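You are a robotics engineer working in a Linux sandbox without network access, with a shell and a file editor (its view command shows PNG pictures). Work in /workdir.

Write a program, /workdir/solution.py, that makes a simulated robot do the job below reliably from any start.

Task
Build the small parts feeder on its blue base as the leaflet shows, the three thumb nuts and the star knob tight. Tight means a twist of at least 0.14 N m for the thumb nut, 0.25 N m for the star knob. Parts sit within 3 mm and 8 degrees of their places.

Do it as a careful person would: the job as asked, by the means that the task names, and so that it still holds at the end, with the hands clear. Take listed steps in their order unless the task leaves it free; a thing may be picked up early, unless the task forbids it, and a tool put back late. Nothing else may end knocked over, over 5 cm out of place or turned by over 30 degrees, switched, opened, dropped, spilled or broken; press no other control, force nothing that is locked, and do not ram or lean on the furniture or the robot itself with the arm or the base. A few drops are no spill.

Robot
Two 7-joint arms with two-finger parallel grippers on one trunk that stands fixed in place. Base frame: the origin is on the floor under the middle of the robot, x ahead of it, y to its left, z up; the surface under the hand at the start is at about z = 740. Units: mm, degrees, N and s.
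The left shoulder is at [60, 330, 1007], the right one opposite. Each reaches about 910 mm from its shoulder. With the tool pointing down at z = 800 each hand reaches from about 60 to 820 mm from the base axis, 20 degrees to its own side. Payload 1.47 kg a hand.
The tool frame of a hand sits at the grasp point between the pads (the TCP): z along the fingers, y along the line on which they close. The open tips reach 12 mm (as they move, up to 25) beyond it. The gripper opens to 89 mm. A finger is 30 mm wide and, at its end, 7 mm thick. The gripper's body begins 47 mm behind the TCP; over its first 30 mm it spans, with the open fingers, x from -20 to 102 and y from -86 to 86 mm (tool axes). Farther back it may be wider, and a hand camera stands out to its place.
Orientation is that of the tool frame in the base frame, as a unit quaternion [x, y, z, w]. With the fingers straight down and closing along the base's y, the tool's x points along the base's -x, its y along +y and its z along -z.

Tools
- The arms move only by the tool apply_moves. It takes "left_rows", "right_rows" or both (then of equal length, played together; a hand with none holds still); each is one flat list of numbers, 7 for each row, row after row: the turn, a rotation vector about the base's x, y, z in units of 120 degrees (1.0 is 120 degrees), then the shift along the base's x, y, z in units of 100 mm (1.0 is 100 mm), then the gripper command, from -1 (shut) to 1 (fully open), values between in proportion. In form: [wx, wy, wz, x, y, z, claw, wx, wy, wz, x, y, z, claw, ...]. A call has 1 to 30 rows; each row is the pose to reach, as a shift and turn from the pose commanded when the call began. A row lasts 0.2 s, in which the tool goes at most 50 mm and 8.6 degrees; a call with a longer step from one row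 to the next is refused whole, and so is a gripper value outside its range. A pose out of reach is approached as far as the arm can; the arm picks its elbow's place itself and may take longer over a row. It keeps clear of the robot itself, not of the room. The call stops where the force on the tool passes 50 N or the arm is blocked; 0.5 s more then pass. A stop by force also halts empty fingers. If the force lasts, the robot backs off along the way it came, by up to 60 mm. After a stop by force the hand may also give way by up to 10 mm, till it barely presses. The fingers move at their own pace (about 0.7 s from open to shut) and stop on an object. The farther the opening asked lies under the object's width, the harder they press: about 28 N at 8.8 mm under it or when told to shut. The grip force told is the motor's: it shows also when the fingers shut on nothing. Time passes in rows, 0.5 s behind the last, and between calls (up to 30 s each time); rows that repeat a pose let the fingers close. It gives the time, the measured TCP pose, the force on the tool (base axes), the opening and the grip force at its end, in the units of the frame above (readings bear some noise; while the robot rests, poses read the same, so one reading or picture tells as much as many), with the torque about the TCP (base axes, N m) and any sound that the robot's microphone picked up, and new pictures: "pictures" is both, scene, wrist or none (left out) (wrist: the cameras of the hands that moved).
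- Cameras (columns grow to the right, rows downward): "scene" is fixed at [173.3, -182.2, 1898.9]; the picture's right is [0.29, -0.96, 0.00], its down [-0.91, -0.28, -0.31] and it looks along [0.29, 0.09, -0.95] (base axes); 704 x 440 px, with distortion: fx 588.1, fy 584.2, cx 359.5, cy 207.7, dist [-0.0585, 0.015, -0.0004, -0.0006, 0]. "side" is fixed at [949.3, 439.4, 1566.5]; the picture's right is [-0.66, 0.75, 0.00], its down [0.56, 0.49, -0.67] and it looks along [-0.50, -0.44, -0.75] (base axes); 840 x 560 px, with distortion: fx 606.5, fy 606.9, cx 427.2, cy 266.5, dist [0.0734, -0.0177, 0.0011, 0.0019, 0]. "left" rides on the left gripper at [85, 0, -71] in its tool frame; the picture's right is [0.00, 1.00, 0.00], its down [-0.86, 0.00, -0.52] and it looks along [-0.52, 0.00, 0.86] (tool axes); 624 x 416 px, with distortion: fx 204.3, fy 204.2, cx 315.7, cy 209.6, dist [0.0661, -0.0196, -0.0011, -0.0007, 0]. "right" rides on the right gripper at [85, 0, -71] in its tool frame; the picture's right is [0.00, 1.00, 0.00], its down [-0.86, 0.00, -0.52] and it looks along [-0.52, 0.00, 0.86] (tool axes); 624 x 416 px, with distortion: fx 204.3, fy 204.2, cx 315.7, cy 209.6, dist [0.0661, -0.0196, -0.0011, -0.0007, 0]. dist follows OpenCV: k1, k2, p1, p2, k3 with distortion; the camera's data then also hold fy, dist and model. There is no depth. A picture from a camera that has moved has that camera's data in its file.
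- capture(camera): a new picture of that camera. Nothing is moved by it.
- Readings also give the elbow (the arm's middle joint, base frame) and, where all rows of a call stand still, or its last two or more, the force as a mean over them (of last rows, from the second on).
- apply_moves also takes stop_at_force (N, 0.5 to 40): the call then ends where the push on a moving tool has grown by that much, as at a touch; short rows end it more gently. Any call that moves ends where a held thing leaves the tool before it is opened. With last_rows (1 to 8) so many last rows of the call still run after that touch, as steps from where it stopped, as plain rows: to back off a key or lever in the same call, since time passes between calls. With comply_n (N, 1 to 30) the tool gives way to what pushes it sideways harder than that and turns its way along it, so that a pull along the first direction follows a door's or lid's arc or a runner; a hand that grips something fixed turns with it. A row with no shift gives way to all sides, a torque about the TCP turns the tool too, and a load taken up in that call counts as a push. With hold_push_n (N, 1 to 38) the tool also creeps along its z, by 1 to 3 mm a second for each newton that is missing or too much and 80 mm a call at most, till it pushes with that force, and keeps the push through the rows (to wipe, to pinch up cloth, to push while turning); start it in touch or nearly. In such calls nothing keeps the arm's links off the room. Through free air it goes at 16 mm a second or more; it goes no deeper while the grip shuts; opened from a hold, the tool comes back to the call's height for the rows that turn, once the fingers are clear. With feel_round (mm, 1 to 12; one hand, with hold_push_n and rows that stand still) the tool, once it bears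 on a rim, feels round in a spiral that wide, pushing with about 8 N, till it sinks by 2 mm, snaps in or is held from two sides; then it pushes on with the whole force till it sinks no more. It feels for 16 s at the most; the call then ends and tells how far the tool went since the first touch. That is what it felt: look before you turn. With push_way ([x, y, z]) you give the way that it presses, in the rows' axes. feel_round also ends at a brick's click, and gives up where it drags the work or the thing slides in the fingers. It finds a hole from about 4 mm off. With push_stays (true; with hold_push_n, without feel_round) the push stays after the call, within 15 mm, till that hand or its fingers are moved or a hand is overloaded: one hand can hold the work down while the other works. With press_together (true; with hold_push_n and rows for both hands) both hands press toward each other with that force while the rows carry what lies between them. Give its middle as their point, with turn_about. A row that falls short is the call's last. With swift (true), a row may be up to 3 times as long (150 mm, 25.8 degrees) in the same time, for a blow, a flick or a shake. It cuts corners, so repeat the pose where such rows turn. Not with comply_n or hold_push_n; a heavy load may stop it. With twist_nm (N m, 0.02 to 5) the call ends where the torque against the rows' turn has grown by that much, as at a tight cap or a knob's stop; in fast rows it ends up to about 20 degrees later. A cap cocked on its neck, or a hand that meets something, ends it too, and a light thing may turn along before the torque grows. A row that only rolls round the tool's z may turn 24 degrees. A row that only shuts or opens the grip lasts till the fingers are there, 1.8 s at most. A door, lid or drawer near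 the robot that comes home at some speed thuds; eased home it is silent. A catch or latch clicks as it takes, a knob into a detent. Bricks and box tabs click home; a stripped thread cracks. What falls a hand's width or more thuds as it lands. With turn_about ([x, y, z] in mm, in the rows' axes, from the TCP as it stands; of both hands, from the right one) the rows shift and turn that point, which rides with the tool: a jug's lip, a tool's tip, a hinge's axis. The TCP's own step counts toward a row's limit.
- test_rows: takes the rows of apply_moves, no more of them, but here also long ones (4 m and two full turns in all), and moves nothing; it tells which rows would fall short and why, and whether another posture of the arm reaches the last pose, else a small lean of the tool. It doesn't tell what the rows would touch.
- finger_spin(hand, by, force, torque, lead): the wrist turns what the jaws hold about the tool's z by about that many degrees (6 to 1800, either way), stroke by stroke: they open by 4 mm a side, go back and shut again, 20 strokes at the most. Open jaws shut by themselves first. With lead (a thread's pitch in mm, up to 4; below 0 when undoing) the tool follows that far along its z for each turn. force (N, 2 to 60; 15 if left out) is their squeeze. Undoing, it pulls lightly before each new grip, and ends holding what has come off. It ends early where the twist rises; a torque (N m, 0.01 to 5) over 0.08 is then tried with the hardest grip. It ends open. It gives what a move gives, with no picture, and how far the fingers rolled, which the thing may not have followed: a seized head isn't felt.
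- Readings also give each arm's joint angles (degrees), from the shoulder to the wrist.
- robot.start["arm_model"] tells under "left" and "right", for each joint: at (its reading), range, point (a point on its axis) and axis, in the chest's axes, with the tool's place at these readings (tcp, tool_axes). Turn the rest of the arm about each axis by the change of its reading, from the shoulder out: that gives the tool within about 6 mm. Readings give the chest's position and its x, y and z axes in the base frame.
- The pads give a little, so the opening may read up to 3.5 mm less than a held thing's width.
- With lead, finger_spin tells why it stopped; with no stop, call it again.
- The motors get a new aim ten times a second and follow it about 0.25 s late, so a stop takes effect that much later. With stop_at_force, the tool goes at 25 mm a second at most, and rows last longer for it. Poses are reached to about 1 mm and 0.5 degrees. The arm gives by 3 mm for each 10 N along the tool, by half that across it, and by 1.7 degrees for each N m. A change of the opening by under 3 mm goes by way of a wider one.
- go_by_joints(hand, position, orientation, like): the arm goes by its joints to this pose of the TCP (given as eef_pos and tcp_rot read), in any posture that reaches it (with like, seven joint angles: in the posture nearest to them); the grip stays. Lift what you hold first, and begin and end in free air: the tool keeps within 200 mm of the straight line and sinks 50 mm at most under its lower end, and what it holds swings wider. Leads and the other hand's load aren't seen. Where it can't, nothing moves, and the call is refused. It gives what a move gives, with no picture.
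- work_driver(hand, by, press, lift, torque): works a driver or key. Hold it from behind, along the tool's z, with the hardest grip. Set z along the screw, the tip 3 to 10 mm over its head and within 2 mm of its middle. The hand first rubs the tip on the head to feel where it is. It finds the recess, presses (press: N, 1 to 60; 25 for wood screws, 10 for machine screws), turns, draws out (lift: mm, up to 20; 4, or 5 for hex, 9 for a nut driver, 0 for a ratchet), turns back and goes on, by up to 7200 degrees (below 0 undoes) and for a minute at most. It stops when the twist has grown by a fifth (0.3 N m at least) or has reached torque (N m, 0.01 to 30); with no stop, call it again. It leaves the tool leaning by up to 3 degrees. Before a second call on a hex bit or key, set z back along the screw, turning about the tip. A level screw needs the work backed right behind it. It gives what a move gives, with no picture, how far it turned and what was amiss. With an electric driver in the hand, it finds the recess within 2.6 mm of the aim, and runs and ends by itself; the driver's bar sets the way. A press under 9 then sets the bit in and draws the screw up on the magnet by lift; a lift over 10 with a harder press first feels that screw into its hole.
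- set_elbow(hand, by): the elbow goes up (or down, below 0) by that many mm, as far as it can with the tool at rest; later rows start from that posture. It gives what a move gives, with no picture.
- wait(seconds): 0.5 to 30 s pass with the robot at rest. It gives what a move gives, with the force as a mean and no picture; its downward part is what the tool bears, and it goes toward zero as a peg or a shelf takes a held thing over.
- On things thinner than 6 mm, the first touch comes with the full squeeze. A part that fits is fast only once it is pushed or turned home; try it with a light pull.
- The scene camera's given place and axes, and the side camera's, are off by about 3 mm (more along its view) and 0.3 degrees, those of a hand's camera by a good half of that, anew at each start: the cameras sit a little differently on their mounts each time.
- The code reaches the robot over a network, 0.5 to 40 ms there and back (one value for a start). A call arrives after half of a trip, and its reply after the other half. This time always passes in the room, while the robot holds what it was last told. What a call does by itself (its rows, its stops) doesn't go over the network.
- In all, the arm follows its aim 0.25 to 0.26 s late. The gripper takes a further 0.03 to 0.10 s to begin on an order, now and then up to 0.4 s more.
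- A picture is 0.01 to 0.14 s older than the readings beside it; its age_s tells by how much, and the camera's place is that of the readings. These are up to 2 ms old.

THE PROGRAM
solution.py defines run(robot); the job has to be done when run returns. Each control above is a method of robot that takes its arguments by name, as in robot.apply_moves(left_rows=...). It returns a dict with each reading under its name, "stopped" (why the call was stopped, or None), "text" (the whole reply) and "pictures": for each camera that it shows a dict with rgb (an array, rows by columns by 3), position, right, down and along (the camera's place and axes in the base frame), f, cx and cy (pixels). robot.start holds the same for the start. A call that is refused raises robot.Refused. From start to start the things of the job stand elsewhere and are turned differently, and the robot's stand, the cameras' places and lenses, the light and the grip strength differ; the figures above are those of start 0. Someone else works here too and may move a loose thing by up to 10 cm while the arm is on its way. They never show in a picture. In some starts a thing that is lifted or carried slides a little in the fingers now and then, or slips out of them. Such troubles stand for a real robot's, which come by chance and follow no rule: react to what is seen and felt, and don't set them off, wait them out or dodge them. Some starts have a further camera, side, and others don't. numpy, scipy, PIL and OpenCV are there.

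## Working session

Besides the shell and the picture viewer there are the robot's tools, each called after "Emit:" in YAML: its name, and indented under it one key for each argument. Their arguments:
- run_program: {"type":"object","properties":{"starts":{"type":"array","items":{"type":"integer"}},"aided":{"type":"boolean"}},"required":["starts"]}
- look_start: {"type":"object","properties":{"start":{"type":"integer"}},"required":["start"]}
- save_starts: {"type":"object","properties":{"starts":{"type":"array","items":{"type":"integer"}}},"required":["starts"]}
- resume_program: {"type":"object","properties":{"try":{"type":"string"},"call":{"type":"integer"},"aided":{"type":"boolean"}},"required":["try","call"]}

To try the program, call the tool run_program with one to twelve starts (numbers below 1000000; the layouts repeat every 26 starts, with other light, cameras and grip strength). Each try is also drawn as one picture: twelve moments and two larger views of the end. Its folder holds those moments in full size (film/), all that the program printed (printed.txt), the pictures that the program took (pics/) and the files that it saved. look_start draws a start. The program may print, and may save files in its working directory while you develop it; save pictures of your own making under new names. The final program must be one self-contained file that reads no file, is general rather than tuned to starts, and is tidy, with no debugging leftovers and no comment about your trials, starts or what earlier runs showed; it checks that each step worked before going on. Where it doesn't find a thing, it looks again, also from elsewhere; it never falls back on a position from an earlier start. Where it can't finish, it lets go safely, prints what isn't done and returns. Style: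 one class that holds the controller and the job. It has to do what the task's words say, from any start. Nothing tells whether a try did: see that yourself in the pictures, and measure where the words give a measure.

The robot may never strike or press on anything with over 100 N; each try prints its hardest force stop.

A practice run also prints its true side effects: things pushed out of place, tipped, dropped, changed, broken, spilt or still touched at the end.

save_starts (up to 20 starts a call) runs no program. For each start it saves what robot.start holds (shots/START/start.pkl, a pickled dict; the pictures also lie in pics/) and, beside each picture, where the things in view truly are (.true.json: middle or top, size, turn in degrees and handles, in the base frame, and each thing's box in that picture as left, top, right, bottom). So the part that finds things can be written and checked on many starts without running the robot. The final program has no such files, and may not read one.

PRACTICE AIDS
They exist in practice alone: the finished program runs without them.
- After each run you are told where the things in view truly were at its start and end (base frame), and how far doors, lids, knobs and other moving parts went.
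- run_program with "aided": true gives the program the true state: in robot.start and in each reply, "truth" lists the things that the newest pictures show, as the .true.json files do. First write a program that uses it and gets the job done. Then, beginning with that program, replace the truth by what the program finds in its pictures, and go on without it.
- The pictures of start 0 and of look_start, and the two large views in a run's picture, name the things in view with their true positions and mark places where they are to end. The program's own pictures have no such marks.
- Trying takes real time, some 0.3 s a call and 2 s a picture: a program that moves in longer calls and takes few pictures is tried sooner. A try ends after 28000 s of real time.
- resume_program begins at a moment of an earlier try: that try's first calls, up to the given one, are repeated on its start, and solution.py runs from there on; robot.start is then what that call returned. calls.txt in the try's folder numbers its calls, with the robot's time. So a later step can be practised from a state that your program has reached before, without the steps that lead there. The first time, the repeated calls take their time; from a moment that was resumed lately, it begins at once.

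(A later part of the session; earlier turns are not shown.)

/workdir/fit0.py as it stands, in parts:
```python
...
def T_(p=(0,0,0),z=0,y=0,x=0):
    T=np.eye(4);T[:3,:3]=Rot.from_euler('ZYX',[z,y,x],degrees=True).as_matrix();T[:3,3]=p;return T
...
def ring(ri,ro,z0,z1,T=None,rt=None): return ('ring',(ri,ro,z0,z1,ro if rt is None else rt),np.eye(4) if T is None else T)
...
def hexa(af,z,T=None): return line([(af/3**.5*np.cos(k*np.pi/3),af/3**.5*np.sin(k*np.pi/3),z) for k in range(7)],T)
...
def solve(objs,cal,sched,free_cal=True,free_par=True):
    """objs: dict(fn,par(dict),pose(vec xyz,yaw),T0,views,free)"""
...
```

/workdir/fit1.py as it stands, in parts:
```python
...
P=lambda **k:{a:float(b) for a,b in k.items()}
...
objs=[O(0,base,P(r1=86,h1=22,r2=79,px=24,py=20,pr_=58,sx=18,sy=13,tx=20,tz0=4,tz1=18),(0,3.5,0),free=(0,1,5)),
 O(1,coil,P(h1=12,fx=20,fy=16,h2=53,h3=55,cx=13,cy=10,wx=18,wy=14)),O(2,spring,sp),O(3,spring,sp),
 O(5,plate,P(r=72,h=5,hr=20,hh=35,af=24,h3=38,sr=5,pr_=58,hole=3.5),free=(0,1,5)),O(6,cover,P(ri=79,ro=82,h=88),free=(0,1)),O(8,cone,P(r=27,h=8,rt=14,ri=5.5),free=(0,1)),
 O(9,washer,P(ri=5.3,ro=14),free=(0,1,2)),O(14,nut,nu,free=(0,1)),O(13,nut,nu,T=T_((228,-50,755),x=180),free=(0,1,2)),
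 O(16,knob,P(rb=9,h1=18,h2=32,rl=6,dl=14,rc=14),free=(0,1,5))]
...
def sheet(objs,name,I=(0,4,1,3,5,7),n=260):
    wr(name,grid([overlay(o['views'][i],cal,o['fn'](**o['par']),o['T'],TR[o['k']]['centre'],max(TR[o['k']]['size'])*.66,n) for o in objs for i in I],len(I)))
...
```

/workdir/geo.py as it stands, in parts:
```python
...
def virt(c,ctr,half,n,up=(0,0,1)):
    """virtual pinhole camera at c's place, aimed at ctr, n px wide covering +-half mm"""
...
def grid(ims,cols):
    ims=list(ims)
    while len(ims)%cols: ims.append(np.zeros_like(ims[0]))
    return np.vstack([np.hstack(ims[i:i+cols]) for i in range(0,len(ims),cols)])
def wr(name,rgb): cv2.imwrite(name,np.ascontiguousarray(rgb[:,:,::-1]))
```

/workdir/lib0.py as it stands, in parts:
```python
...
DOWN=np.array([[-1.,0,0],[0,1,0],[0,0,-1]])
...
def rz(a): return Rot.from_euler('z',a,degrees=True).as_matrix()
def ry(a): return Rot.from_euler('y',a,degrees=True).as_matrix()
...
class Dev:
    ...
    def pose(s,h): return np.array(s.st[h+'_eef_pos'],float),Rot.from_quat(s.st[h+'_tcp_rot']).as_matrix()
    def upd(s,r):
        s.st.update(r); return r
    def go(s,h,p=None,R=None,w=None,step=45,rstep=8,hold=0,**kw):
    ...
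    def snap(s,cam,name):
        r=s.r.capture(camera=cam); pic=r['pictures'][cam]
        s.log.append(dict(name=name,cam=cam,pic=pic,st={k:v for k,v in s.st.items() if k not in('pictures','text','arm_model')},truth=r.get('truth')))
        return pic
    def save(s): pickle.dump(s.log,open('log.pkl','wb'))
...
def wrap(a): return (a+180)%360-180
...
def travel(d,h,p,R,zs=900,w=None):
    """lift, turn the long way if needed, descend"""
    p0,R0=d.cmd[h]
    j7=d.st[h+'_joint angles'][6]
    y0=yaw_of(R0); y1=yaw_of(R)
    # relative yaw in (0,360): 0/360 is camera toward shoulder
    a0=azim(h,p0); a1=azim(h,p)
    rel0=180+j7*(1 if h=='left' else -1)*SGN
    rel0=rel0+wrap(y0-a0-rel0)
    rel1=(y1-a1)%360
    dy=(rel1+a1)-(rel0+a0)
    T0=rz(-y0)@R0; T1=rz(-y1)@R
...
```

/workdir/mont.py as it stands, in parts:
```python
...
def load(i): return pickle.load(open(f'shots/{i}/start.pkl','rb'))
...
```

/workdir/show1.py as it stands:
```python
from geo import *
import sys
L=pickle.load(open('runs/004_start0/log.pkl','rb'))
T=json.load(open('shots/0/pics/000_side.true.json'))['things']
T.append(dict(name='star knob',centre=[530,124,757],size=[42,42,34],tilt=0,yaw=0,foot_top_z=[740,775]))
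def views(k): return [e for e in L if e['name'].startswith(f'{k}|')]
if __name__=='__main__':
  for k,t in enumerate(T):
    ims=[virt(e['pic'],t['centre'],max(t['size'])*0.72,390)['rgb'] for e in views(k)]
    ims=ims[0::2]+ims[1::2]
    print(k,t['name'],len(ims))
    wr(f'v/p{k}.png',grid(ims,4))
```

View /workdir/v/a.png

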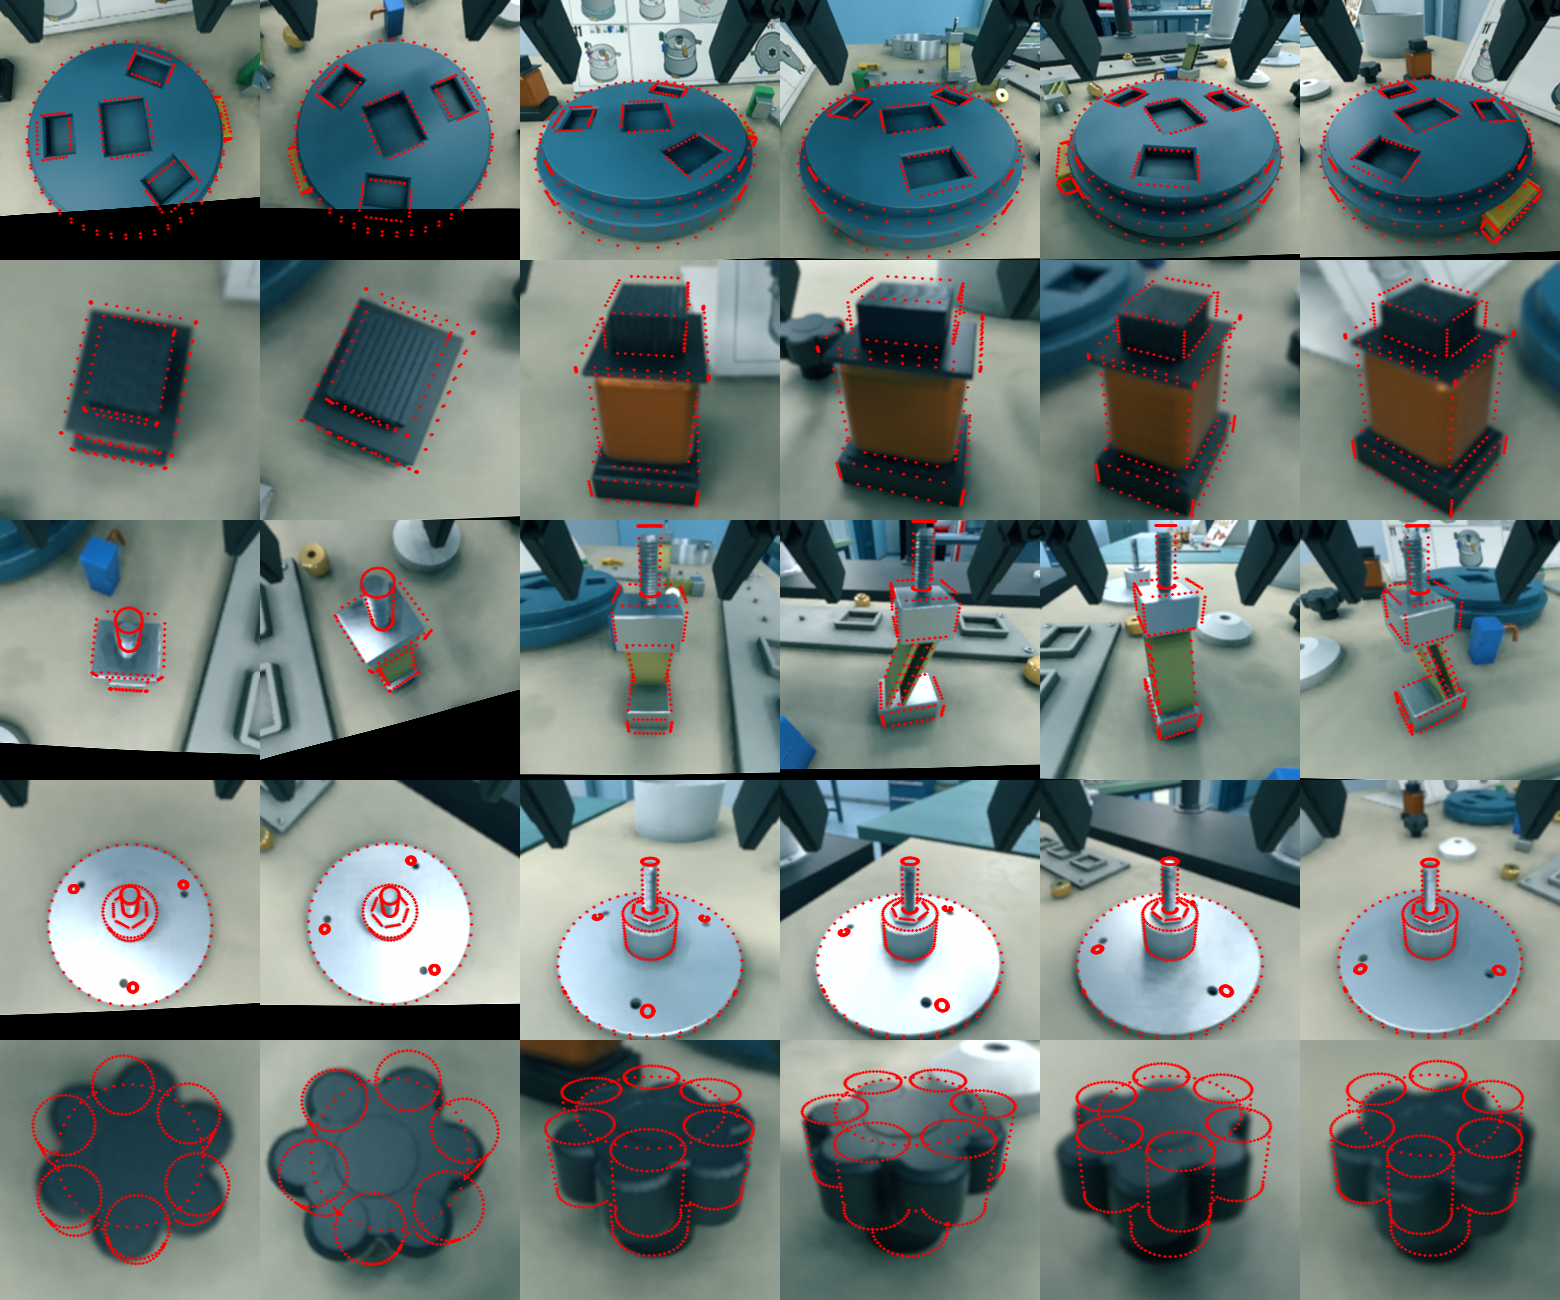

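```bash
cd /workdir; cat > fit2.py <<'E'
from fit1 import *
import fit1
def plate(r,h,hr,hh,af,h3,sr,pr_,hx,hole,H): return [ring(0,r,0,h),ring(0,hr,h,hh),hexa(af,h3,T_(z=30)),ring(0,sr,h3,H)]+[ring(0,hole,h-.01,h+.01,T_(z=a)@T_((hx,pr_,0))) for a in (0,120,240)]
objs[4].update(fn=plate,par=P(r=72,h=5,hr=20,hh=34,af=24,h3=37,sr=5,pr_=55,hx=6,hole=3.5,H=75))
objs[0]['par']['pr_']=55
objs[10]['T']=objs[10]['T']@T_((-1,-1,0),z=-14);objs[10]['par'].update(h1=15,h2=29)
for o in objs: o['free']=tuple(o['free'])
print(solve(objs,cal,[4,4,3,3],free_par=False),cal)
print(solve(objs,cal,[3,3,2,2,2,1.5,1.5,1,1]),cal)
for o in objs: print(TR[o['k']]['name'],o['T'][:3,3].round(1),np.degrees(np.arctan2(o['T'][1,0],o['T'][0,0])).round(1),{k:round(float(v),1) for k,v in o['par'].items()})
pickle.dump((cal,[(o['T'],o['par']) for o in objs]),open('fit2.pkl','wb'))
sheet([objs[i] for i in (0,1,2,4,10)],'v/a.png')
E
time python3 fit2.py
```

```text
0.9999999975111099 {'left': array([-0.06617654,  1.07501556, -1.58262792,  0.17354453, -0.25143148,
        0.07550373]), 'right': array([-0.27871074,  0.08398823, -2.19789539, -0.12536768,  0.06305097,
       -0.24581497])}
0.4999999976898162 {'left': array([-0.42151234,  1.3552112 , -2.03989427,  0.14031348, -0.10966949,
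       -0.01362705]), 'right': array([-0.77104509, -0.24215867, -2.4683642 , -0.12505835,  0.23678262,
       -0.17198143])}
feeder base [532.  -63.3 740. ] 3.3 {'r1': 86.4, 'h1': 22.3, 'r2': 78.2, 'px': 23.9, 'py': 19.8, 'pr_': 54.4, 'sx': 17.7, 'sy': 12.6, 'tx': 19.8, 'tz0': 6.1, 'tz1': 21.2}
magnet coil [597.4  71.3 740. ] -0.5 {'h1': 11.7, 'fx': 19.2, 'fy': 16.0, 'h2': 52.7, 'h3': 52.8, 'cx': 13.3, 'cy': 9.9, 'wx': 17.5, 'wy': 13.6}
spring pack [379.9  32.4 742.2] 105.9 {'fx': 17.7, 'h1': 15.3, 'h2': 55.7, 'h3': 70.6, 'x0': -4.7, 'x1': 14.7, 'hy': 10.9, 'sx': 4.8, 'sr': 2.7, 'lx': -3.0, 'la': 19.5, 'ly': 10.2, 'lg': 2.9, 'lt': 0.7}
spring pack [ 431.7 -220.5  748.3] -88.4 {'fx': 17.7, 'h1': 15.3, 'h2': 55.7, 'h3': 70.6, 'x0': -4.7, 'x1': 14.7, 'hy': 10.9, 'sx': 4.8, 'sr': 2.7, 'lx': -3.0, 'la': 19.5, 'ly': 10.2, 'lg': 2.9, 'lt': 0.7}
drive plate [335.6 267.4 740. ] 105.6 {'r': 71.8, 'h': 6.5, 'hr': 20.4, 'hh': 32.1, 'af': 25.4, 'h3': 37.0, 'sr': 4.5, 'pr_': 54.3, 'hx': 6.0, 'hole': 3.1, 'H': 74.7}
drive cover [656.4 318.2 740. ] -97.0 {'ri': 79.3, 'ro': 82.3, 'h': 87.7}
centre cone [438.5 119.5 740. ] 75.0 {'r': 27.2, 'h': 9.5, 'rt': 14.5, 'ri': 5.3}
clamp washer [ 291.9 -254.4  755.6] -90.0 {'ri': 5.8, 'ro': 13.8}
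thumb nut [348.6 123.8 740. ] 64.0 {'r': 9.4, 'rc': 5.7, 'h': 3.0, 'ri': 3.1, 'H': 14.6}
thumb nut [227.9 -49.4 754. ] 0.0 {'r': 9.4, 'rc': 5.7, 'h': 3.0, 'ri': 3.1, 'H': 14.6}
star knob [528.6 122.4 740. ] -13.9 {'rb': 9.5, 'h1': 17.4, 'h2': 28.6, 'rl': 6.6, 'dl': 14.0, 'rc': 15.0}
real	0m50.450s
user	1m27.527s
sys	0m5.845s
```

View /workdir/v/a.png

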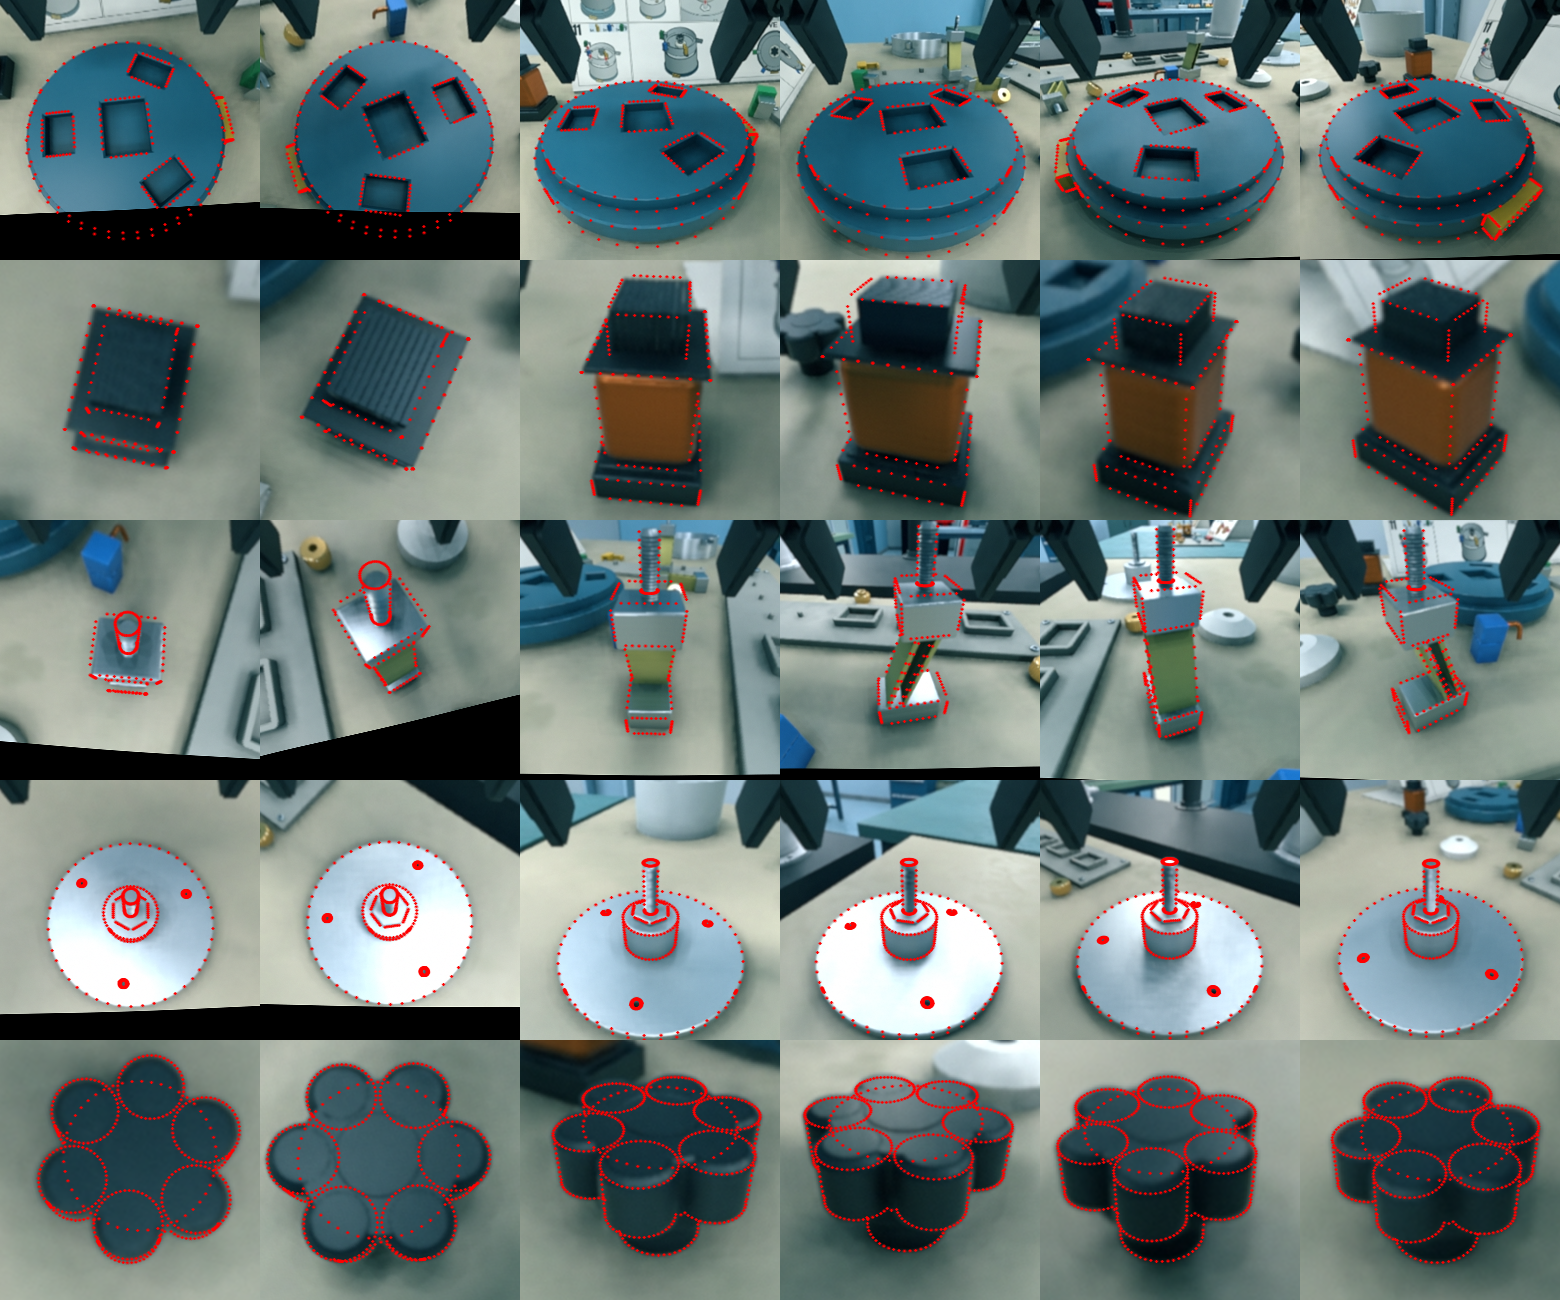

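```bash
cd /workdir; python3 - <<'E'
import pickle,numpy as np
from scipy.spatial.transform import Rotation as Rot
np.set_printoptions(precision=3,suppress=True,linewidth=150)
for i in (0,5,19):
  s=pickle.load(open(f'shots/{i}/start.pkl','rb'))
  for h in ('left','right'):
    m=s['arm_model'][h];P=np.array(m['point']+[m['tcp']]);A=np.array(m['axis']);R=np.array(m['tool_axes']).T
    for j in range(7):
        Q=Rot.from_rotvec(A[j]*-m['at'][j],degrees=True).as_matrix()
        P[j+1:]=(P[j+1:]-P[j])@Q.T+P[j];A[j+1:]=A[j+1:]@Q.T;R=Q@R
    print(i,h,P.round(1).tolist(),A.round(2).tolist(),R.round(2).tolist(),s['chest position'])
E
```

```text
0 left [[60.0, 330.0, 0.0], [60.0, 330.0, 0.0], [60.0, 330.0, 293.0], [112.4, 330.0, 293.0], [34.9, 330.0, 635.5], [34.9, 330.0, 635.5], [-41.1, 330.0, 732.5], [-41.1, 330.0, 882.3]] [[0.0, 0.0, -1.0], [-0.0, 1.0, 0.0], [0.0, 0.0, -1.0], [0.0, 1.0, 0.0], [0.0, -0.0, -1.0], [-0.0, 1.0, 0.0], [0.0, 0.0, -1.0]] [[-1.0, 0.0, -0.0], [-0.0, -1.0, -0.0], [-0.0, -0.0, 1.0]] [-0.1, 0.2, 1007.0]
0 right [[60.0, -330.0, 0.0], [60.0, -330.0, 0.0], [60.0, -330.0, 293.0], [112.5, -330.0, 292.9], [34.9, -329.9, 635.4], [34.9, -329.9, 635.4], [-41.1, -330.0, 732.4], [-41.1, -330.0, 882.2]] [[0.0, 0.0, 1.0], [0.0, 1.0, 0.0], [-0.0, -0.0, 1.0], [0.0, 1.0, -0.0], [-0.0, 0.0, 1.0], [-0.0, 1.0, -0.0], [0.0, -0.0, 1.0]] [[-1.0, 0.0, 0.0], [-0.0, -1.0, -0.0], [0.0, -0.0, 1.0]] [-0.1, 0.2, 1007.0]
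5 left [[60.0, 330.0, 0.0], [60.0, 330.0, 0.0], [60.0, 330.0, 293.0], [112.5, 330.0, 293.0], [35.0, 330.0, 635.5], [35.0, 330.0, 635.5], [-41.0, 330.0, 732.5], [-40.9, 330.1, 882.3]] [[0.0, 0.0, -1.0], [-0.0, 1.0, 0.0], [0.0, -0.0, -1.0], [-0.0, 1.0, -0.0], [0.0, -0.0, -1.0], [-0.0, 1.0, -0.0], [-0.0, -0.0, -1.0]] [[-1.0, -0.0, 0.0], [0.0, -1.0, 0.0], [0.0, 0.0, 1.0]] [0.1, 0.0, 1007.1]
5 right [[60.0, -330.0, 0.0], [60.0, -330.0, 0.0], [60.1, -330.0, 293.0], [112.5, -330.1, 293.0], [35.0, -330.1, 635.6], [35.0, -330.1, 635.6], [-41.0, -330.1, 732.6], [-41.0, -330.2, 882.4]] [[0.0, 0.0, 1.0], [0.0, 1.0, 0.0], [0.0, -0.0, 1.0], [0.0, 1.0, 0.0], [0.0, -0.0, 1.0], [0.0, 1.0, 0.0], [-0.0, -0.0, 1.0]] [[-1.0, -0.0, -0.0], [0.0, -1.0, -0.0], [-0.0, -0.0, 1.0]] [0.1, 0.0, 1007.1]
19 left [[60.0, 330.0, 0.0], [60.0, 330.0, 0.0], [60.0, 330.0, 293.0], [112.4, 330.0, 293.0], [34.9, 330.0, 635.5], [34.9, 330.0, 635.5], [-41.1, 330.0, 732.5], [-41.1, 330.0, 882.3]] [[0.0, 0.0, -1.0], [0.0, 1.0, 0.0], [0.0, 0.0, -1.0], [0.0, 1.0, 0.0], [0.0, 0.0, -1.0], [0.0, 1.0, 0.0], [-0.0, -0.0, -1.0]] [[-1.0, -0.0, 0.0], [0.0, -1.0, 0.0], [0.0, 0.0, 1.0]] [-0.1, 0.2, 1007.0]
19 right [[60.0, -330.0, 0.0], [60.0, -330.0, 0.0], [60.0, -330.0, 292.9], [112.4, -330.1, 293.0], [34.9, -330.1, 635.6], [34.9, -330.1, 635.6], [-41.0, -330.0, 732.6], [-41.0, -330.0, 882.4]] [[0.0, 0.0, 1.0], [0.0, 1.0, 0.0], [0.0, -0.0, 1.0], [-0.0, 1.0, 0.0], [0.0, -0.0, 1.0], [-0.0, 1.0, 0.0], [-0.0, -0.0, 1.0]] [[-1.0, 0.0, -0.0], [-0.0, -1.0, -0.0], [-0.0, -0.0, 1.0]] [-0.1, 0.2, 1007.0]
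```

```bash
cd /workdir; cat >> lib0.py <<'E'
RANGE=np.array([[-175,175],[-116,118],[-175,175],[-3,181],[-175,175],[-95,178],[-175,175.]])
def turn(axis,a):
    a=np.radians(a);c,s=np.cos(a),np.sin(a);R=np.zeros(np.shape(a)+(3,3));i,j=(axis+1)%3,(axis+2)%3
    R[...,axis,axis]=1;R[...,i,i]=R[...,j,j]=c;R[...,j,i]=s;R[...,i,j]=-s;return R
U=np.array([52.5,0,293]);F=np.array([-77.5,0,342.5]);H=np.array([-76,0,246.8])
def iks(h,p,R):
    sg=1 if h=='right' else -1
    q7=np.tile(np.arange(-172,173,2.),2);side=np.repeat([1,-1],len(q7)//2)
    R6=R@turn(2,-180-sg*q7);v=p-R6@H-[60,-330*sg,1007];d=np.linalg.norm(v,axis=1);v/=d[:,None]
    with np.errstate(invalid='ignore',divide='ignore'):
        q4=22.91+np.degrees(np.arccos((d*d-U@U-F@F)/(2*np.linalg.norm(U)*np.linalg.norm(F))))
        v3=U+turn(1,q4)@F;gam=np.degrees(np.arctan2(v3[:,0],v3[:,2]))
        a6=R6[:,:,1];al=(a6*v).sum(1);e1=a6-v*al[:,None];m=np.linalg.norm(e1,axis=1);e1/=m[:,None]
        c=-al/m/np.tan(np.radians(q4-gam));n=e1*c[:,None]+np.cross(v,e1)*(side*np.sqrt(1-c*c))[:,None]
    R3=np.stack([n,np.cross(v,n),v],2)@turn(1,-gam);W=(R3@turn(1,q4)).transpose(0,2,1)@R6
    at=lambda y,x:np.degrees(np.arctan2(y,x))
    q=np.c_[sg*at(R3[:,1,2],R3[:,0,2]),at(np.hypot(R3[:,0,2],R3[:,1,2]),R3[:,2,2]),sg*at(R3[:,2,1],-R3[:,2,0]),q4,sg*at(-W[:,0,1],W[:,1,1]),at(-W[:,2,0],W[:,2,2]),q7]
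    q2=q.copy();q2[:,[0,2]]=wrap(q[:,[0,2]]+180);q2[:,1]*=-1
    q=np.vstack([q,q2]);q=q[np.isfinite(q).all(1)]
    return q[((q>RANGE[:,0]+2)&(q<RANGE[:,1]-2)).all(1)]
def qcost(q):
    m=np.minimum(q-RANGE[:,0],RANGE[:,1]-q)
    return (q[:,2]/50)**2+(q[:,4]/120)**2+(np.maximum(25-m,0)**2).sum(1)/200+(np.maximum(25-np.abs(q[:,5]),0)/12)**2+(np.maximum(55-q[:,3],0)/15)**2
def ik(h,p,R):
    q=iks(h,np.array(p,float),R)
    return q[qcost(q).argmin()] if len(q) else None
def fk(h,q):
    sg=1 if h=='right' else -1
    R3=turn(2,sg*q[0])@turn(1,q[1])@turn(2,sg*q[2]);R4=R3@turn(1,q[3]);R6=R4@turn(2,sg*q[4])@turn(1,q[5])
    return np.array([60,-330*sg,1007])+R3@U+R4@F+R6@H,R6@turn(2,sg*q[6]+180)
def jgo(d,h,p,R):
    q=ik(h,p,R);t0=d.st['t'];w0=time.time()
    if q is None: print('no ik',p);return False
    try: r=d.upd(d.r.go_by_joints(hand=h,position=[float(x) for x in p],orientation=Rot.from_matrix(R).as_quat().tolist(),like=q.tolist()))
    except d.r.Refused as e: print('REFUSED',e);return False
    d.cmd[h]=(np.array(p,float),R)
    print('jgo',h,q.round(),np.round(d.st[h+'_joint angles']),'dt',round(d.st['t']-t0,1),round(time.time()-w0,1),err(d,h),r['stopped'],extra(r))
    return True
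def extra(r): return [l for l in r['text'].split('\n') if not l.startswith(('left_','right_','chest','t:','left joints','right joints'))]
def err(d,h):
    p,R=d.pose(h);return (p-d.cmd[h][0]).round(1).tolist(),Rot.from_matrix(R@d.cmd[h][1].T).as_rotvec(degrees=True).round(2).tolist()
E
cat lib0.py > solution.py; cat >> solution.py <<'E'
def run(robot):
    d=Dev(robot);np.set_printoptions(suppress=True,linewidth=200)
    def settle(h,n=3):
        for i in range(n):
            d.upd(robot.wait(seconds=.5));print('  wait',d.st['t'],err(d,h),d.st[h+'_wrist_force'])
    jgo(d,'left',[300,450,1000],rz(90)@DOWN);settle('left')
    jgo(d,'right',[400,-350,1000],rz(90)@DOWN);settle('right')
    jgo(d,'right',[500,-200,950],rz(270)@DOWN);settle('right')
    jgo(d,'right',[300,-560,900],rz(180)@DOWN);settle('right')
    h='right'
    for dp in ([0,0,-40],[10,0,0],[0,2,0],[0,0,-1],[0,0,0],[0,0,0],[-10,-2,-60]):
        d.go(h,d.cmd[h][0]+dp);print('go',dp,d.st['t'],err(d,h));settle(h,2)
    for w in (89,60,40,25,15,0):
        d.go(h,[300,-560,775],w=w);print('open',w,d.st['right_opening'],d.st['t'],err(d,h))
        r=d.go(h,[300,-560,745],step=2,stop_at_force=4);print('touch',w,d.st['right_opening'],d.st['t'],d.pose(h)[0],d.st['right_wrist_force'],r['stopped'],extra(r))
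        settle(h,1)
        d.go(h,d.cmd[h][0]+[0,0,10],hold=1);print(' up',err(d,h))
        d.snap(h,f'fing{w}')
    d.go(h,[300,-560,950],w=30)
    d.go('left',w=30)
    RR=np.array([[0,0,1.],[1,0,0],[0,1,0]]).T   # z=+y, x=+z
    RL=np.array([[1,0,0.],[0,0,1],[0,-1,0]]).T
    print(np.linalg.det(RR),np.linalg.det(RL))
    jgo(d,'right',[400,-150,1000],rz(90)@ry(-45)@ry(0)@rz(180)@DOWN)
    jgo(d,'right',[400,-80,1000],RR)
    jgo(d,'left',[400,200,1000],DOWN)
    jgo(d,'left',[400,80,1000],RL)
    d.snap('right','face');d.snap('left','face');d.snap('side','face')
    for y in (20,0,-15,-25,-30,-35):
        r=d.go('left',[400,y,1000],step=8,stop_at_force=8);print(y,err(d,'left'),r['stopped'],extra(r),d.st['left_wrist_force'])
    d.snap('right','face2');d.snap('left','face2');d.snap('side','face2')
    d.go('left',[400,100,1000])
    d.go('right',[400,-20,1000])
    for k,(p,R) in enumerate([([430,0,1090],rz(-90)@DOWN),([430,-100,1100],rz(-90)@DOWN)]):
        if k==0: jgo(d,'left',[400,150,1100],rz(-90)@DOWN)
        print(extra(robot.test_rows(left_rows=[0,0,0,*((np.array(p)-d.cmd['left'][0])/100).tolist(),0])))
    d.go('left',[400,70,1120]);d.snap('left','top30')
    d.go('right',w=89,hold=4);d.snap('left','top89')
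    d.go('right',R=ry(90)@RR,hold=2);d.snap('left','side89')
    d.go('right',w=20,hold=4);d.snap('left','side20');d.snap('side','side20')
    d.save()
E
python3 - <<'E'
from lib0 import *
for h,q in (('left',[39.9,-12.6,-1.3,113.4,-0.3,79.1,-141.3]),('right',[127.6,-57.4,-117.1,101.0,-29.1,70.1,66.7])):
    p,R=fk(h,q);t=time.time();qq=ik(h,p,R);print(p,qq,fk(h,qq)[0],time.time()-t,np.abs(iks(h,p,R)-q).max(1).min())
E
```

```text
[ 384.90158703   72.26875649 1069.65198414] [  35.87972391  -12.60809596    2.25406627  113.40115475    0.49065947
   79.10077724 -142.        ] [ 384.89821923   72.27143817 1069.6480478 ] 0.001705169677734375 4.02027608745265
[ 549.22416064 -278.92931185  783.93775723] [ -5.89768829  33.81985907   4.1871548  101.7856232   18.59099424
  66.54143155  34.        ] [ 549.21894764 -278.92908151  783.93750457] 0.0012958049774169922 1.0760289530516118
```

Emit:
run_program:
  starts: [0]

```text
start 0: the program ran to its end; ended at 105 s after 99 calls; force stops 0; side effects: none; picture: runs/005_start0/film.png
truly, at the start (base frame, mm): feeder base middle [532.0, -67.0, 757.0], turned 3.0 degrees; magnet coil middle [597.0, 72.0, 773.0], turned -1.0 degrees; spring pack middle [380.0, 32.0, 784.0], turned 106.0 degrees; spring pack middle [432.0, -220.0, 792.0], turned -89.0 degrees; spring pack middle [404.0, -172.0, 751.0], turned -75.0 degrees; drive plate middle [336.0, 268.0, 777.0], turned 107.0 degrees; drive cover middle [657.0, 319.0, 784.0], turned -97.0 degrees; small feeder bowl middle [432.0, -464.0, 762.0], turned 115.0 degrees; centre cone middle [439.0, 120.0, 749.0], turned 75.0 degrees; clamp washer middle [292.0, -255.0, 758.0], turned -90.0 degrees; track wiper middle [573.0, -195.0, 757.0], turned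 -26.0 degrees; air jet middle [417.0, -28.0, 757.0], turned 86.0 degrees; light gate middle [574.0, -305.0, 749.0], turned 3.0 degrees; thumb nut middle [228.0, -50.0, 748.0], turned 12.0 degrees; thumb nut middle [349.0, 125.0, 747.0], turned 64.0 degrees; thumb nut middle [397.0, -129.0, 750.0], turned 92.0 degrees
truly, at the end (base frame, mm): feeder base middle [532.0, -67.0, 757.0], turned 3.0 degrees; magnet coil middle [597.0, 72.0, 773.0], turned -1.0 degrees; spring pack middle [380.0, 32.0, 784.0], turned 106.0 degrees; spring pack middle [432.0, -220.0, 792.0], turned -89.0 degrees; spring pack middle [404.0, -172.0, 751.0], turned -75.0 degrees; drive plate middle [336.0, 268.0, 777.0], turned 107.0 degrees; drive cover middle [657.0, 319.0, 784.0], turned -97.0 degrees; small feeder bowl middle [432.0, -464.0, 762.0], turned 115.0 degrees; centre cone middle [439.0, 120.0, 749.0], turned 75.0 degrees; clamp washer middle [292.0, -255.0, 758.0], turned -90.0 degrees; track wiper middle [573.0, -195.0, 757.0], turned -26.0 degrees; air jet middle [417.0, -28.0, 757.0], turned 86.0 degrees; light gate middle [574.0, -305.0, 749.0], turned 3.0 degrees; thumb nut middle [228.0, -50.0, 748.0], turned 12.0 degrees; thumb nut middle [349.0, 125.0, 747.0], turned 64.0 degrees; thumb nut middle [397.0, -129.0, 750.0], turned 92.0 degrees
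 much as was asked; the commanded pose now lies on the row's line, as far along as the tool got ["stopped in row 6 (right hand): the force on the tool changed by as much as was asked; the commanded pose now lies on the row's line, as far along as the tool got"]
  wait 65.3 ([0.0, 0.0, 0.0], [-0.11, 0.0, 0.0]) [-0.3, 0.4, -0.4]
 up ([0.9, 0.4, 0.1], [-0.11, 0.0, 0.0])
open 0 0.0 67.2 ([1.0, -0.1, 0.4], [-0.11, 0.0, 0.0])
go right stopped stopped in row 7 (right hand): the force on the tool changed by as much as was asked; the commanded pose now lies on the row's line, as far along as the tool got err [ 0.3  0.2 19.7]
touch 0 0.0 69.1 [ 300.3 -559.8  764.7] [-0.3, -0.4, 0.3] stopped in row 7 (right hand): the force on the tool changed by as much as was asked; the commanded pose now lies on the row's line, as far along as the tool got ["stopped in row 7 (right hand): the force on the tool changed by as much as was asked; the commanded pose now lies on the row's line, as far along as the tool got"]
  wait 70.1 ([0.0, 0.0, 0.0], [0.0, 0.0, 0.0]) [0.9, -0.1, -0.4]
 up ([-0.3, 0.3, -1.1], [0.0, 0.0, 0.0])
go right stopped None err [-2.6  1.   1.5]
1.0 1.0
jgo right [  11.  -23.   -5.  143.   49.   64. -108.] [  10.  -23.   -4.  143.   49.   64. -108.] dt 2.0 1.1 ([0.3, 0.6, -0.2], [0.0, 0.14, -0.12]) None []
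jgo right [ -35.   37.   36.  133. -100.  -71.   18.] [  92.  -58.  -84.  151.   59.   38. -134.] dt 2.3 1.4 ([-0.5, -0.1, 0.0], [0.23, -0.11, 0.11]) None []
jgo left [  37.  -22.  -14.  133.   -6.   69. -154.] [  37.  -22.  -14.  133.   -6.   69. -154.] dt 2.1 1.8 ([0.3, 0.0, 0.3], [0.0, 0.11, -0.11]) None []
jgo left [ -35.   37.   36.  133. -100.  -71.  108.] [ 94. -85. -89. 155.  14.  21. -11.] dt 3.5 1.9 ([0.0, -0.4, 0.2], [-0.16, 0.16, 0.0]) None []
20 ([-0.7, 0.7, 0.4], [-0.16, 0.0, 0.0]) None [] [0.5, 0.3, 1.0]
0 ([0.8, -0.1, 1.2], [0.0, 0.0, 0.0]) None [] [-0.9, 1.4, 0.1]
-15 ([1.1, -0.2, 0.6], [-0.16, -0.16, 0.0]) None [] [-0.5, 0.7, -0.2]
-25 ([0.4, 0.4, 0.4], [-0.16, 0.0, 0.0]) None [] [0.1, 0.3, 0.6]
-30 ([0.8, 1.0, 0.2], [-0.0, -0.16, 0.0]) None [] [-0.5, -0.4, 0.6]
-35 ([0.0, 0.5, 0.3], [-0.0, -0.16, 0.0]) None [] [0.3, -0.7, 1.3]
go right stopped None err [ 0.5 -2.1 -0.2]
jgo left [ 28. -18.  -0. 113.  -0.  85. 118.] [ 27. -18.   1. 113.   0.  85. 118.] dt 3.2 2.1 ([0.5, 0.3, -0.2], [0.0, 0.0, -0.0]) None []
['every row is in reach']
['every row is in reach']
go left stopped None err [-1.6  0.   2. ]
go right stopped None err [-0.2 -2.1  0. ]
```

```bash
cd /workdir; cut -c1-330 runs/005*/printed.txt
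```

```text
jgo left [ -26.  -42.   -1.  147.   -1.   75. -116.] [ -25.  -42.   -2.  147.   -1.   75. -116.] dt 2.1 1.2 ([-0.1, 0.3, -0.8], [-0.24, -0.08, 0.16]) None []
  wait 3.1 ([0.0, 0.2, 0.2], [0.08, -0.08, 0.08]) [-0.4, -0.6, -0.8]
  wait 4.1 ([0.0, 0.2, 0.2], [0.0, 0.0, 0.0]) [-0.2, 0.1, -0.3]
  wait 5.1 ([0.0, 0.2, 0.2], [0.0, 0.0, 0.08]) [-0.4, 1.2, 0.3]
jgo right [ -5. -26.   1. 137.   1.  70.  86.] [ -6. -26.   2. 137.   1.  70.  85.] dt 2.1 2.4 ([0.0, 0.7, -0.4], [0.24, 0.08, 0.16]) None []
  wait 8.3 ([0.0, 0.5, -0.2], [0.24, 0.08, 0.0]) [-0.1, -0.8, 1.1]
  wait 9.3 ([0.0, 0.5, -0.2], [0.24, 0.08, 0.0]) [-0.7, -0.8, 0.4]
  wait 10.3 ([0.0, 0.5, -0.2], [0.24, 0.08, 0.0]) [0.0, -0.5, -0.6]
jgo right [-11.  -1.  27. 121.   1.  60. -74.] [ -4.  -1.  21. 121.   0.  60. -74.] dt 3.8 3.3 ([-0.1, 0.6, -0.4], [-0.16, 0.0, 0.32]) None []
  wait 15.1 ([-0.1, 0.4, -0.4], [-0.08, -0.08, 0.16]) [0.0, -0.1, 0.3]
  wait 16.1 ([-0.1, 0.4, -0.4], [-0.08, -0.08, 0.16]) [0.0, 0.2, 0.3]
  wait 17.1 ([-0.1, 0.4, -0.4], [-0.08, -0.08, 0.16]) [-0.2, 0.3, -1.1]
jgo right [-44. -22.   1. 150.   0.  52. -44.] [-42. -22.  -2. 150.  -0.  52. -43.] dt 1.4 1.0 ([-0.8, 0.1, -0.2], [0.23, -0.23, -0.34]) None []
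  wait 19.5 ([0.3, 0.4, -0.3], [0.0, 0.0, 0.0]) [1.2, 0.8, 0.0]
  wait 20.5 ([0.3, 0.4, -0.3], [0.0, 0.0, 0.0]) [-0.2, -0.3, -0.6]
  wait 21.6 ([0.3, 0.4, -0.3], [0.0, 0.0, 0.0]) [0.4, 0.6, -1.2]
go [0, 0, -40] 22.3 ([-0.9, 1.3, 0.0], [0.11, 0.11, -0.11])
  wait 23.3 ([-1.0, 1.4, -0.1], [0.0, 0.0, -0.11]) [0.9, 0.0, -0.5]
  wait 24.3 ([-1.0, 1.4, -0.1], [0.0, 0.0, -0.11]) [-0.4, 0.4, -0.6]
go [10, 0, 0] 25.0 ([-0.8, 0.7, -0.1], [0.0, 0.11, 0.0])
  wait 26.0 ([-1.0, 0.7, 0.0], [0.0, 0.0, -0.11]) [0.0, 0.2, 0.0]
  wait 27.0 ([-1.0, 0.7, 0.0], [0.0, 0.0, -0.11]) [-0.4, 0.7, -0.3]
go [0, 2, 0] 27.8 ([-0.4, 0.1, 1.2], [0.0, 0.0, 0.0])
  wait 28.8 ([-0.4, -0.1, 1.2], [0.0, 0.0, 0.0]) [0.8, -0.2, -0.8]
  wait 29.8 ([-0.4, 0.0, 1.2], [0.0, 0.0, 0.0]) [-0.2, -0.3, 0.5]
go [0, 0, -1] 30.5 ([-0.4, 0.6, 0.6], [0.0, 0.0, 0.0])
  wait 31.5 ([-0.4, 0.6, 0.8], [0.0, 0.0, 0.0]) [0.0, -0.9, -0.6]
  wait 32.5 ([-0.4, 0.6, 0.7], [0.0, 0.0, 0.0]) [-0.2, -0.7, -0.4]
go [0, 0, 0] 33.3 ([-0.4, 0.6, 0.7], [0.0, 0.0, 0.0])
  wait 34.3 ([-0.4, 0.6, 0.7], [0.0, 0.0, 0.0]) [0.1, 0.0, 0.8]
  wait 35.3 ([-0.4, 0.6, 0.7], [0.0, 0.0, 0.0]) [0.3, -0.4, 1.0]
go [0, 0, 0] 36.0 ([-0.4, 0.6, 0.7], [0.0, 0.0, 0.0])
  wait 37.0 ([-0.4, 0.6, 0.7], [0.0, 0.0, 0.0]) [-1.1, 0.1, -0.5]
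  wait 38.0 ([-0.4, 0.6, 0.7], [0.0, 0.0, 0.0]) [-0.4, 0.5, -0.2]
go right stopped None err [-2.6 -1.2 -0.9]
go [-10, -2, -60] 38.9 ([-2.6, -1.2, -0.9], [0.11, 0.11, -0.11])
  wait 40.0 ([-2.6, -1.0, -1.0], [0.0, 0.0, 0.0]) [-0.5, -0.1, 0.7]
  wait 41.0 ([-2.6, -1.0, -1.0], [0.0, 0.0, 0.0]) [0.5, -0.2, 0.2]
open 89 88.8 41.7 ([-0.8, 0.0, 0.2], [0.0, 0.0, 0.0])
go right stopped stopped in row 13 (right hand): the force on the tool changed by as much as was asked; the commanded pose now lies on the row's line, as far along as the tool got err [0.2 0.3 7.3]
touch 89 88.8 44.9 [ 300.2 -559.7  752.3] [-0.1, -0.7, 1.4] stopped in row 13 (right hand): the force on the tool changed by as much as was asked; the commanded pose now lies on the row's line, as far along as the tool got ["stopped in row 13 (right hand): the force on the tool changed by as much as was asked; the commanded pose
  wait 45.9 ([0.1, 0.0, 0.0], [0.0, 0.0, 0.0]) [-0.7, -0.5, -0.8]
 up ([-1.2, -0.2, -0.3], [0.0, 0.0, 0.0])
open 60 60.1 48.1 ([0.3, 0.5, -0.1], [0.0, 0.0, 0.0])
go right stopped stopped in row 8 (right hand): the force on the tool changed by as much as was asked; the commanded pose now lies on the row's line, as far along as the tool got err [-0.8 -0.1 16.2]
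touch 60 60.1 50.3 [ 299.2 -560.1  761.2] [-0.8, 0.1, -0.4] stopped in row 8 (right hand): the force on the tool changed by as much as was asked; the commanded pose now lies on the row's line, as far along as the tool got ["stopped in row 8 (right hand): the force on the tool changed by as much as was asked; the commanded pose n
  wait 51.3 ([0.3, 1.1, -0.3], [0.0, 0.0, 0.11]) [0.6, -0.3, 0.3]
 up ([0.1, 1.3, -0.9], [0.0, 0.0, 0.11])
open 40 39.8 53.0 ([0.3, 0.6, -0.4], [0.0, 0.0, 0.11])
go right stopped stopped in row 8 (right hand): the force on the tool changed by as much as was asked; the commanded pose now lies on the row's line, as far along as the tool got err [ 0.7  0.2 19.2]
touch 40 39.8 55.0 [ 300.7 -559.8  764.2] [0.4, 0.5, -0.2] stopped in row 8 (right hand): the force on the tool changed by as much as was asked; the commanded pose now lies on the row's line, as far along as the tool got ["stopped in row 8 (right hand): the force on the tool changed by as much as was asked; the commanded pose no
  wait 56.0 ([0.0, 0.1, 0.0], [0.0, 0.0, 0.0]) [0.4, 0.4, 0.1]
 up ([-0.3, 0.5, 0.9], [-0.11, 0.0, 0.0])
open 25 24.4 57.7 ([-0.6, 0.1, 0.1], [0.0, 0.0, 0.0])
go right stopped stopped in row 7 (right hand): the force on the tool changed by as much as was asked; the commanded pose now lies on the row's line, as far along as the tool got err [-0.3 -0.1 20.2]
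touch 25 24.4 59.6 [ 299.7 -560.1  765.2] [-0.6, 0.0, -0.2] stopped in row 7 (right hand): the force on the tool changed by as much as was asked; the commanded pose now lies on the row's line, as far along as the tool got ["stopped in row 7 (right hand): the force on the tool changed by as much as was asked; the commanded pose n
  wait 60.6 ([-0.1, 0.0, 0.0], [-0.11, 0.0, 0.0]) [-0.1, -0.2, -0.7]
 up ([0.1, -0.2, -0.5], [-0.11, 0.0, 0.0])
open 15 15.0 62.5 ([0.9, 0.0, -0.2], [-0.11, 0.0, 0.0])
go right stopped stopped in row 6 (right hand): the force on the tool changed by as much as was asked; the commanded pose now lies on the row's line, as far along as the tool got err [ 0.1 -0.4 20.3]
touch 15 15.0 64.3 [ 300.1 -560.4  765.3] [-0.7, 0.0, 0.3] stopped in row 6 (right hand): the force on the tool changed by as much as was asked; the commanded pose now lies on the row's line, as far along as the tool got ["stopped in row 6 (right hand): the force on the tool changed by as much as was asked; the commanded pose no
  wait 65.3 ([0.0, 0.0, 0.0], [-0.11, 0.0, 0.0]) [-0.3, 0.4, -0.4]
 up ([0.9, 0.4, 0.1], [-0.11, 0.0, 0.0])
open 0 0.0 67.2 ([1.0, -0.1, 0.4], [-0.11, 0.0, 0.0])
go right stopped stopped in row 7 (right hand): the force on the tool changed by as much as was asked; the commanded pose now lies on the row's line, as far along as the tool got err [ 0.3  0.2 19.7]
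touch 0 0.0 69.1 [ 300.3 -559.8  764.7] [-0.3, -0.4, 0.3] stopped in row 7 (right hand): the force on the tool changed by as much as was asked; the commanded pose now lies on the row's line, as far along as the tool got ["stopped in row 7 (right hand): the force on the tool changed by as much as was asked; the commanded pose now
  wait 70.1 ([0.0, 0.0, 0.0], [0.0, 0.0, 0.0]) [0.9, -0.1, -0.4]
 up ([-0.3, 0.3, -1.1], [0.0, 0.0, 0.0])
go right stopped None err [-2.6  1.   1.5]
1.0 1.0
jgo right [  11.  -23.   -5.  143.   49.   64. -108.] [  10.  -23.   -4.  143.   49.   64. -108.] dt 2.0 1.1 ([0.3, 0.6, -0.2], [0.0, 0.14, -0.12]) None []
jgo right [ -35.   37.   36.  133. -100.  -71.   18.] [  92.  -58.  -84.  151.   59.   38. -134.] dt 2.3 1.4 ([-0.5, -0.1, 0.0], [0.23, -0.11, 0.11]) None []
jgo left [  37.  -22.  -14.  133.   -6.   69. -154.] [  37.  -22.  -14.  133.   -6.   69. -154.] dt 2.1 1.8 ([0.3, 0.0, 0.3], [0.0, 0.11, -0.11]) None []
jgo left [ -35.   37.   36.  133. -100.  -71.  108.] [ 94. -85. -89. 155.  14.  21. -11.] dt 3.5 1.9 ([0.0, -0.4, 0.2], [-0.16, 0.16, 0.0]) None []
20 ([-0.7, 0.7, 0.4], [-0.16, 0.0, 0.0]) None [] [0.5, 0.3, 1.0]
0 ([0.8, -0.1, 1.2], [0.0, 0.0, 0.0]) None [] [-0.9, 1.4, 0.1]
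-15 ([1.1, -0.2, 0.6], [-0.16, -0.16, 0.0]) None [] [-0.5, 0.7, -0.2]
-25 ([0.4, 0.4, 0.4], [-0.16, 0.0, 0.0]) None [] [0.1, 0.3, 0.6]
-30 ([0.8, 1.0, 0.2], [-0.0, -0.16, 0.0]) None [] [-0.5, -0.4, 0.6]
-35 ([0.0, 0.5, 0.3], [-0.0, -0.16, 0.0]) None [] [0.3, -0.7, 1.3]
go right stopped None err [ 0.5 -2.1 -0.2]
jgo left [ 28. -18.  -0. 113.  -0.  85. 118.] [ 27. -18.   1. 113.   0.  85. 118.] dt 3.2 2.1 ([0.5, 0.3, -0.2], [0.0, 0.0, -0.0]) None []
['every row is in reach']
['every row is in reach']
go left stopped None err [-1.6  0.   2. ]
go right stopped None err [-0.2 -2.1  0. ]
```

```bash
cd /workdir; python3 - <<'E'
from geo import *
L=pickle.load(open('runs/005_start0/log.pkl','rb'))
D={(e['name'],e['cam']):e for e in L}
ims=[D[k]['pic']['rgb'] for k in [('fing89','right'),('fing25','right'),('face2','right'),('top89','left'),('side89','left'),('side20','left')]]
wr('v/a.png',grid(ims,2))
wr('v/b.png',grid([virt(D[k]['pic'],[400,-60,1000],220,700)['rgb'] for k in [('face2','side'),('side20','side')]],2))
E
```

```text
(no output)
```

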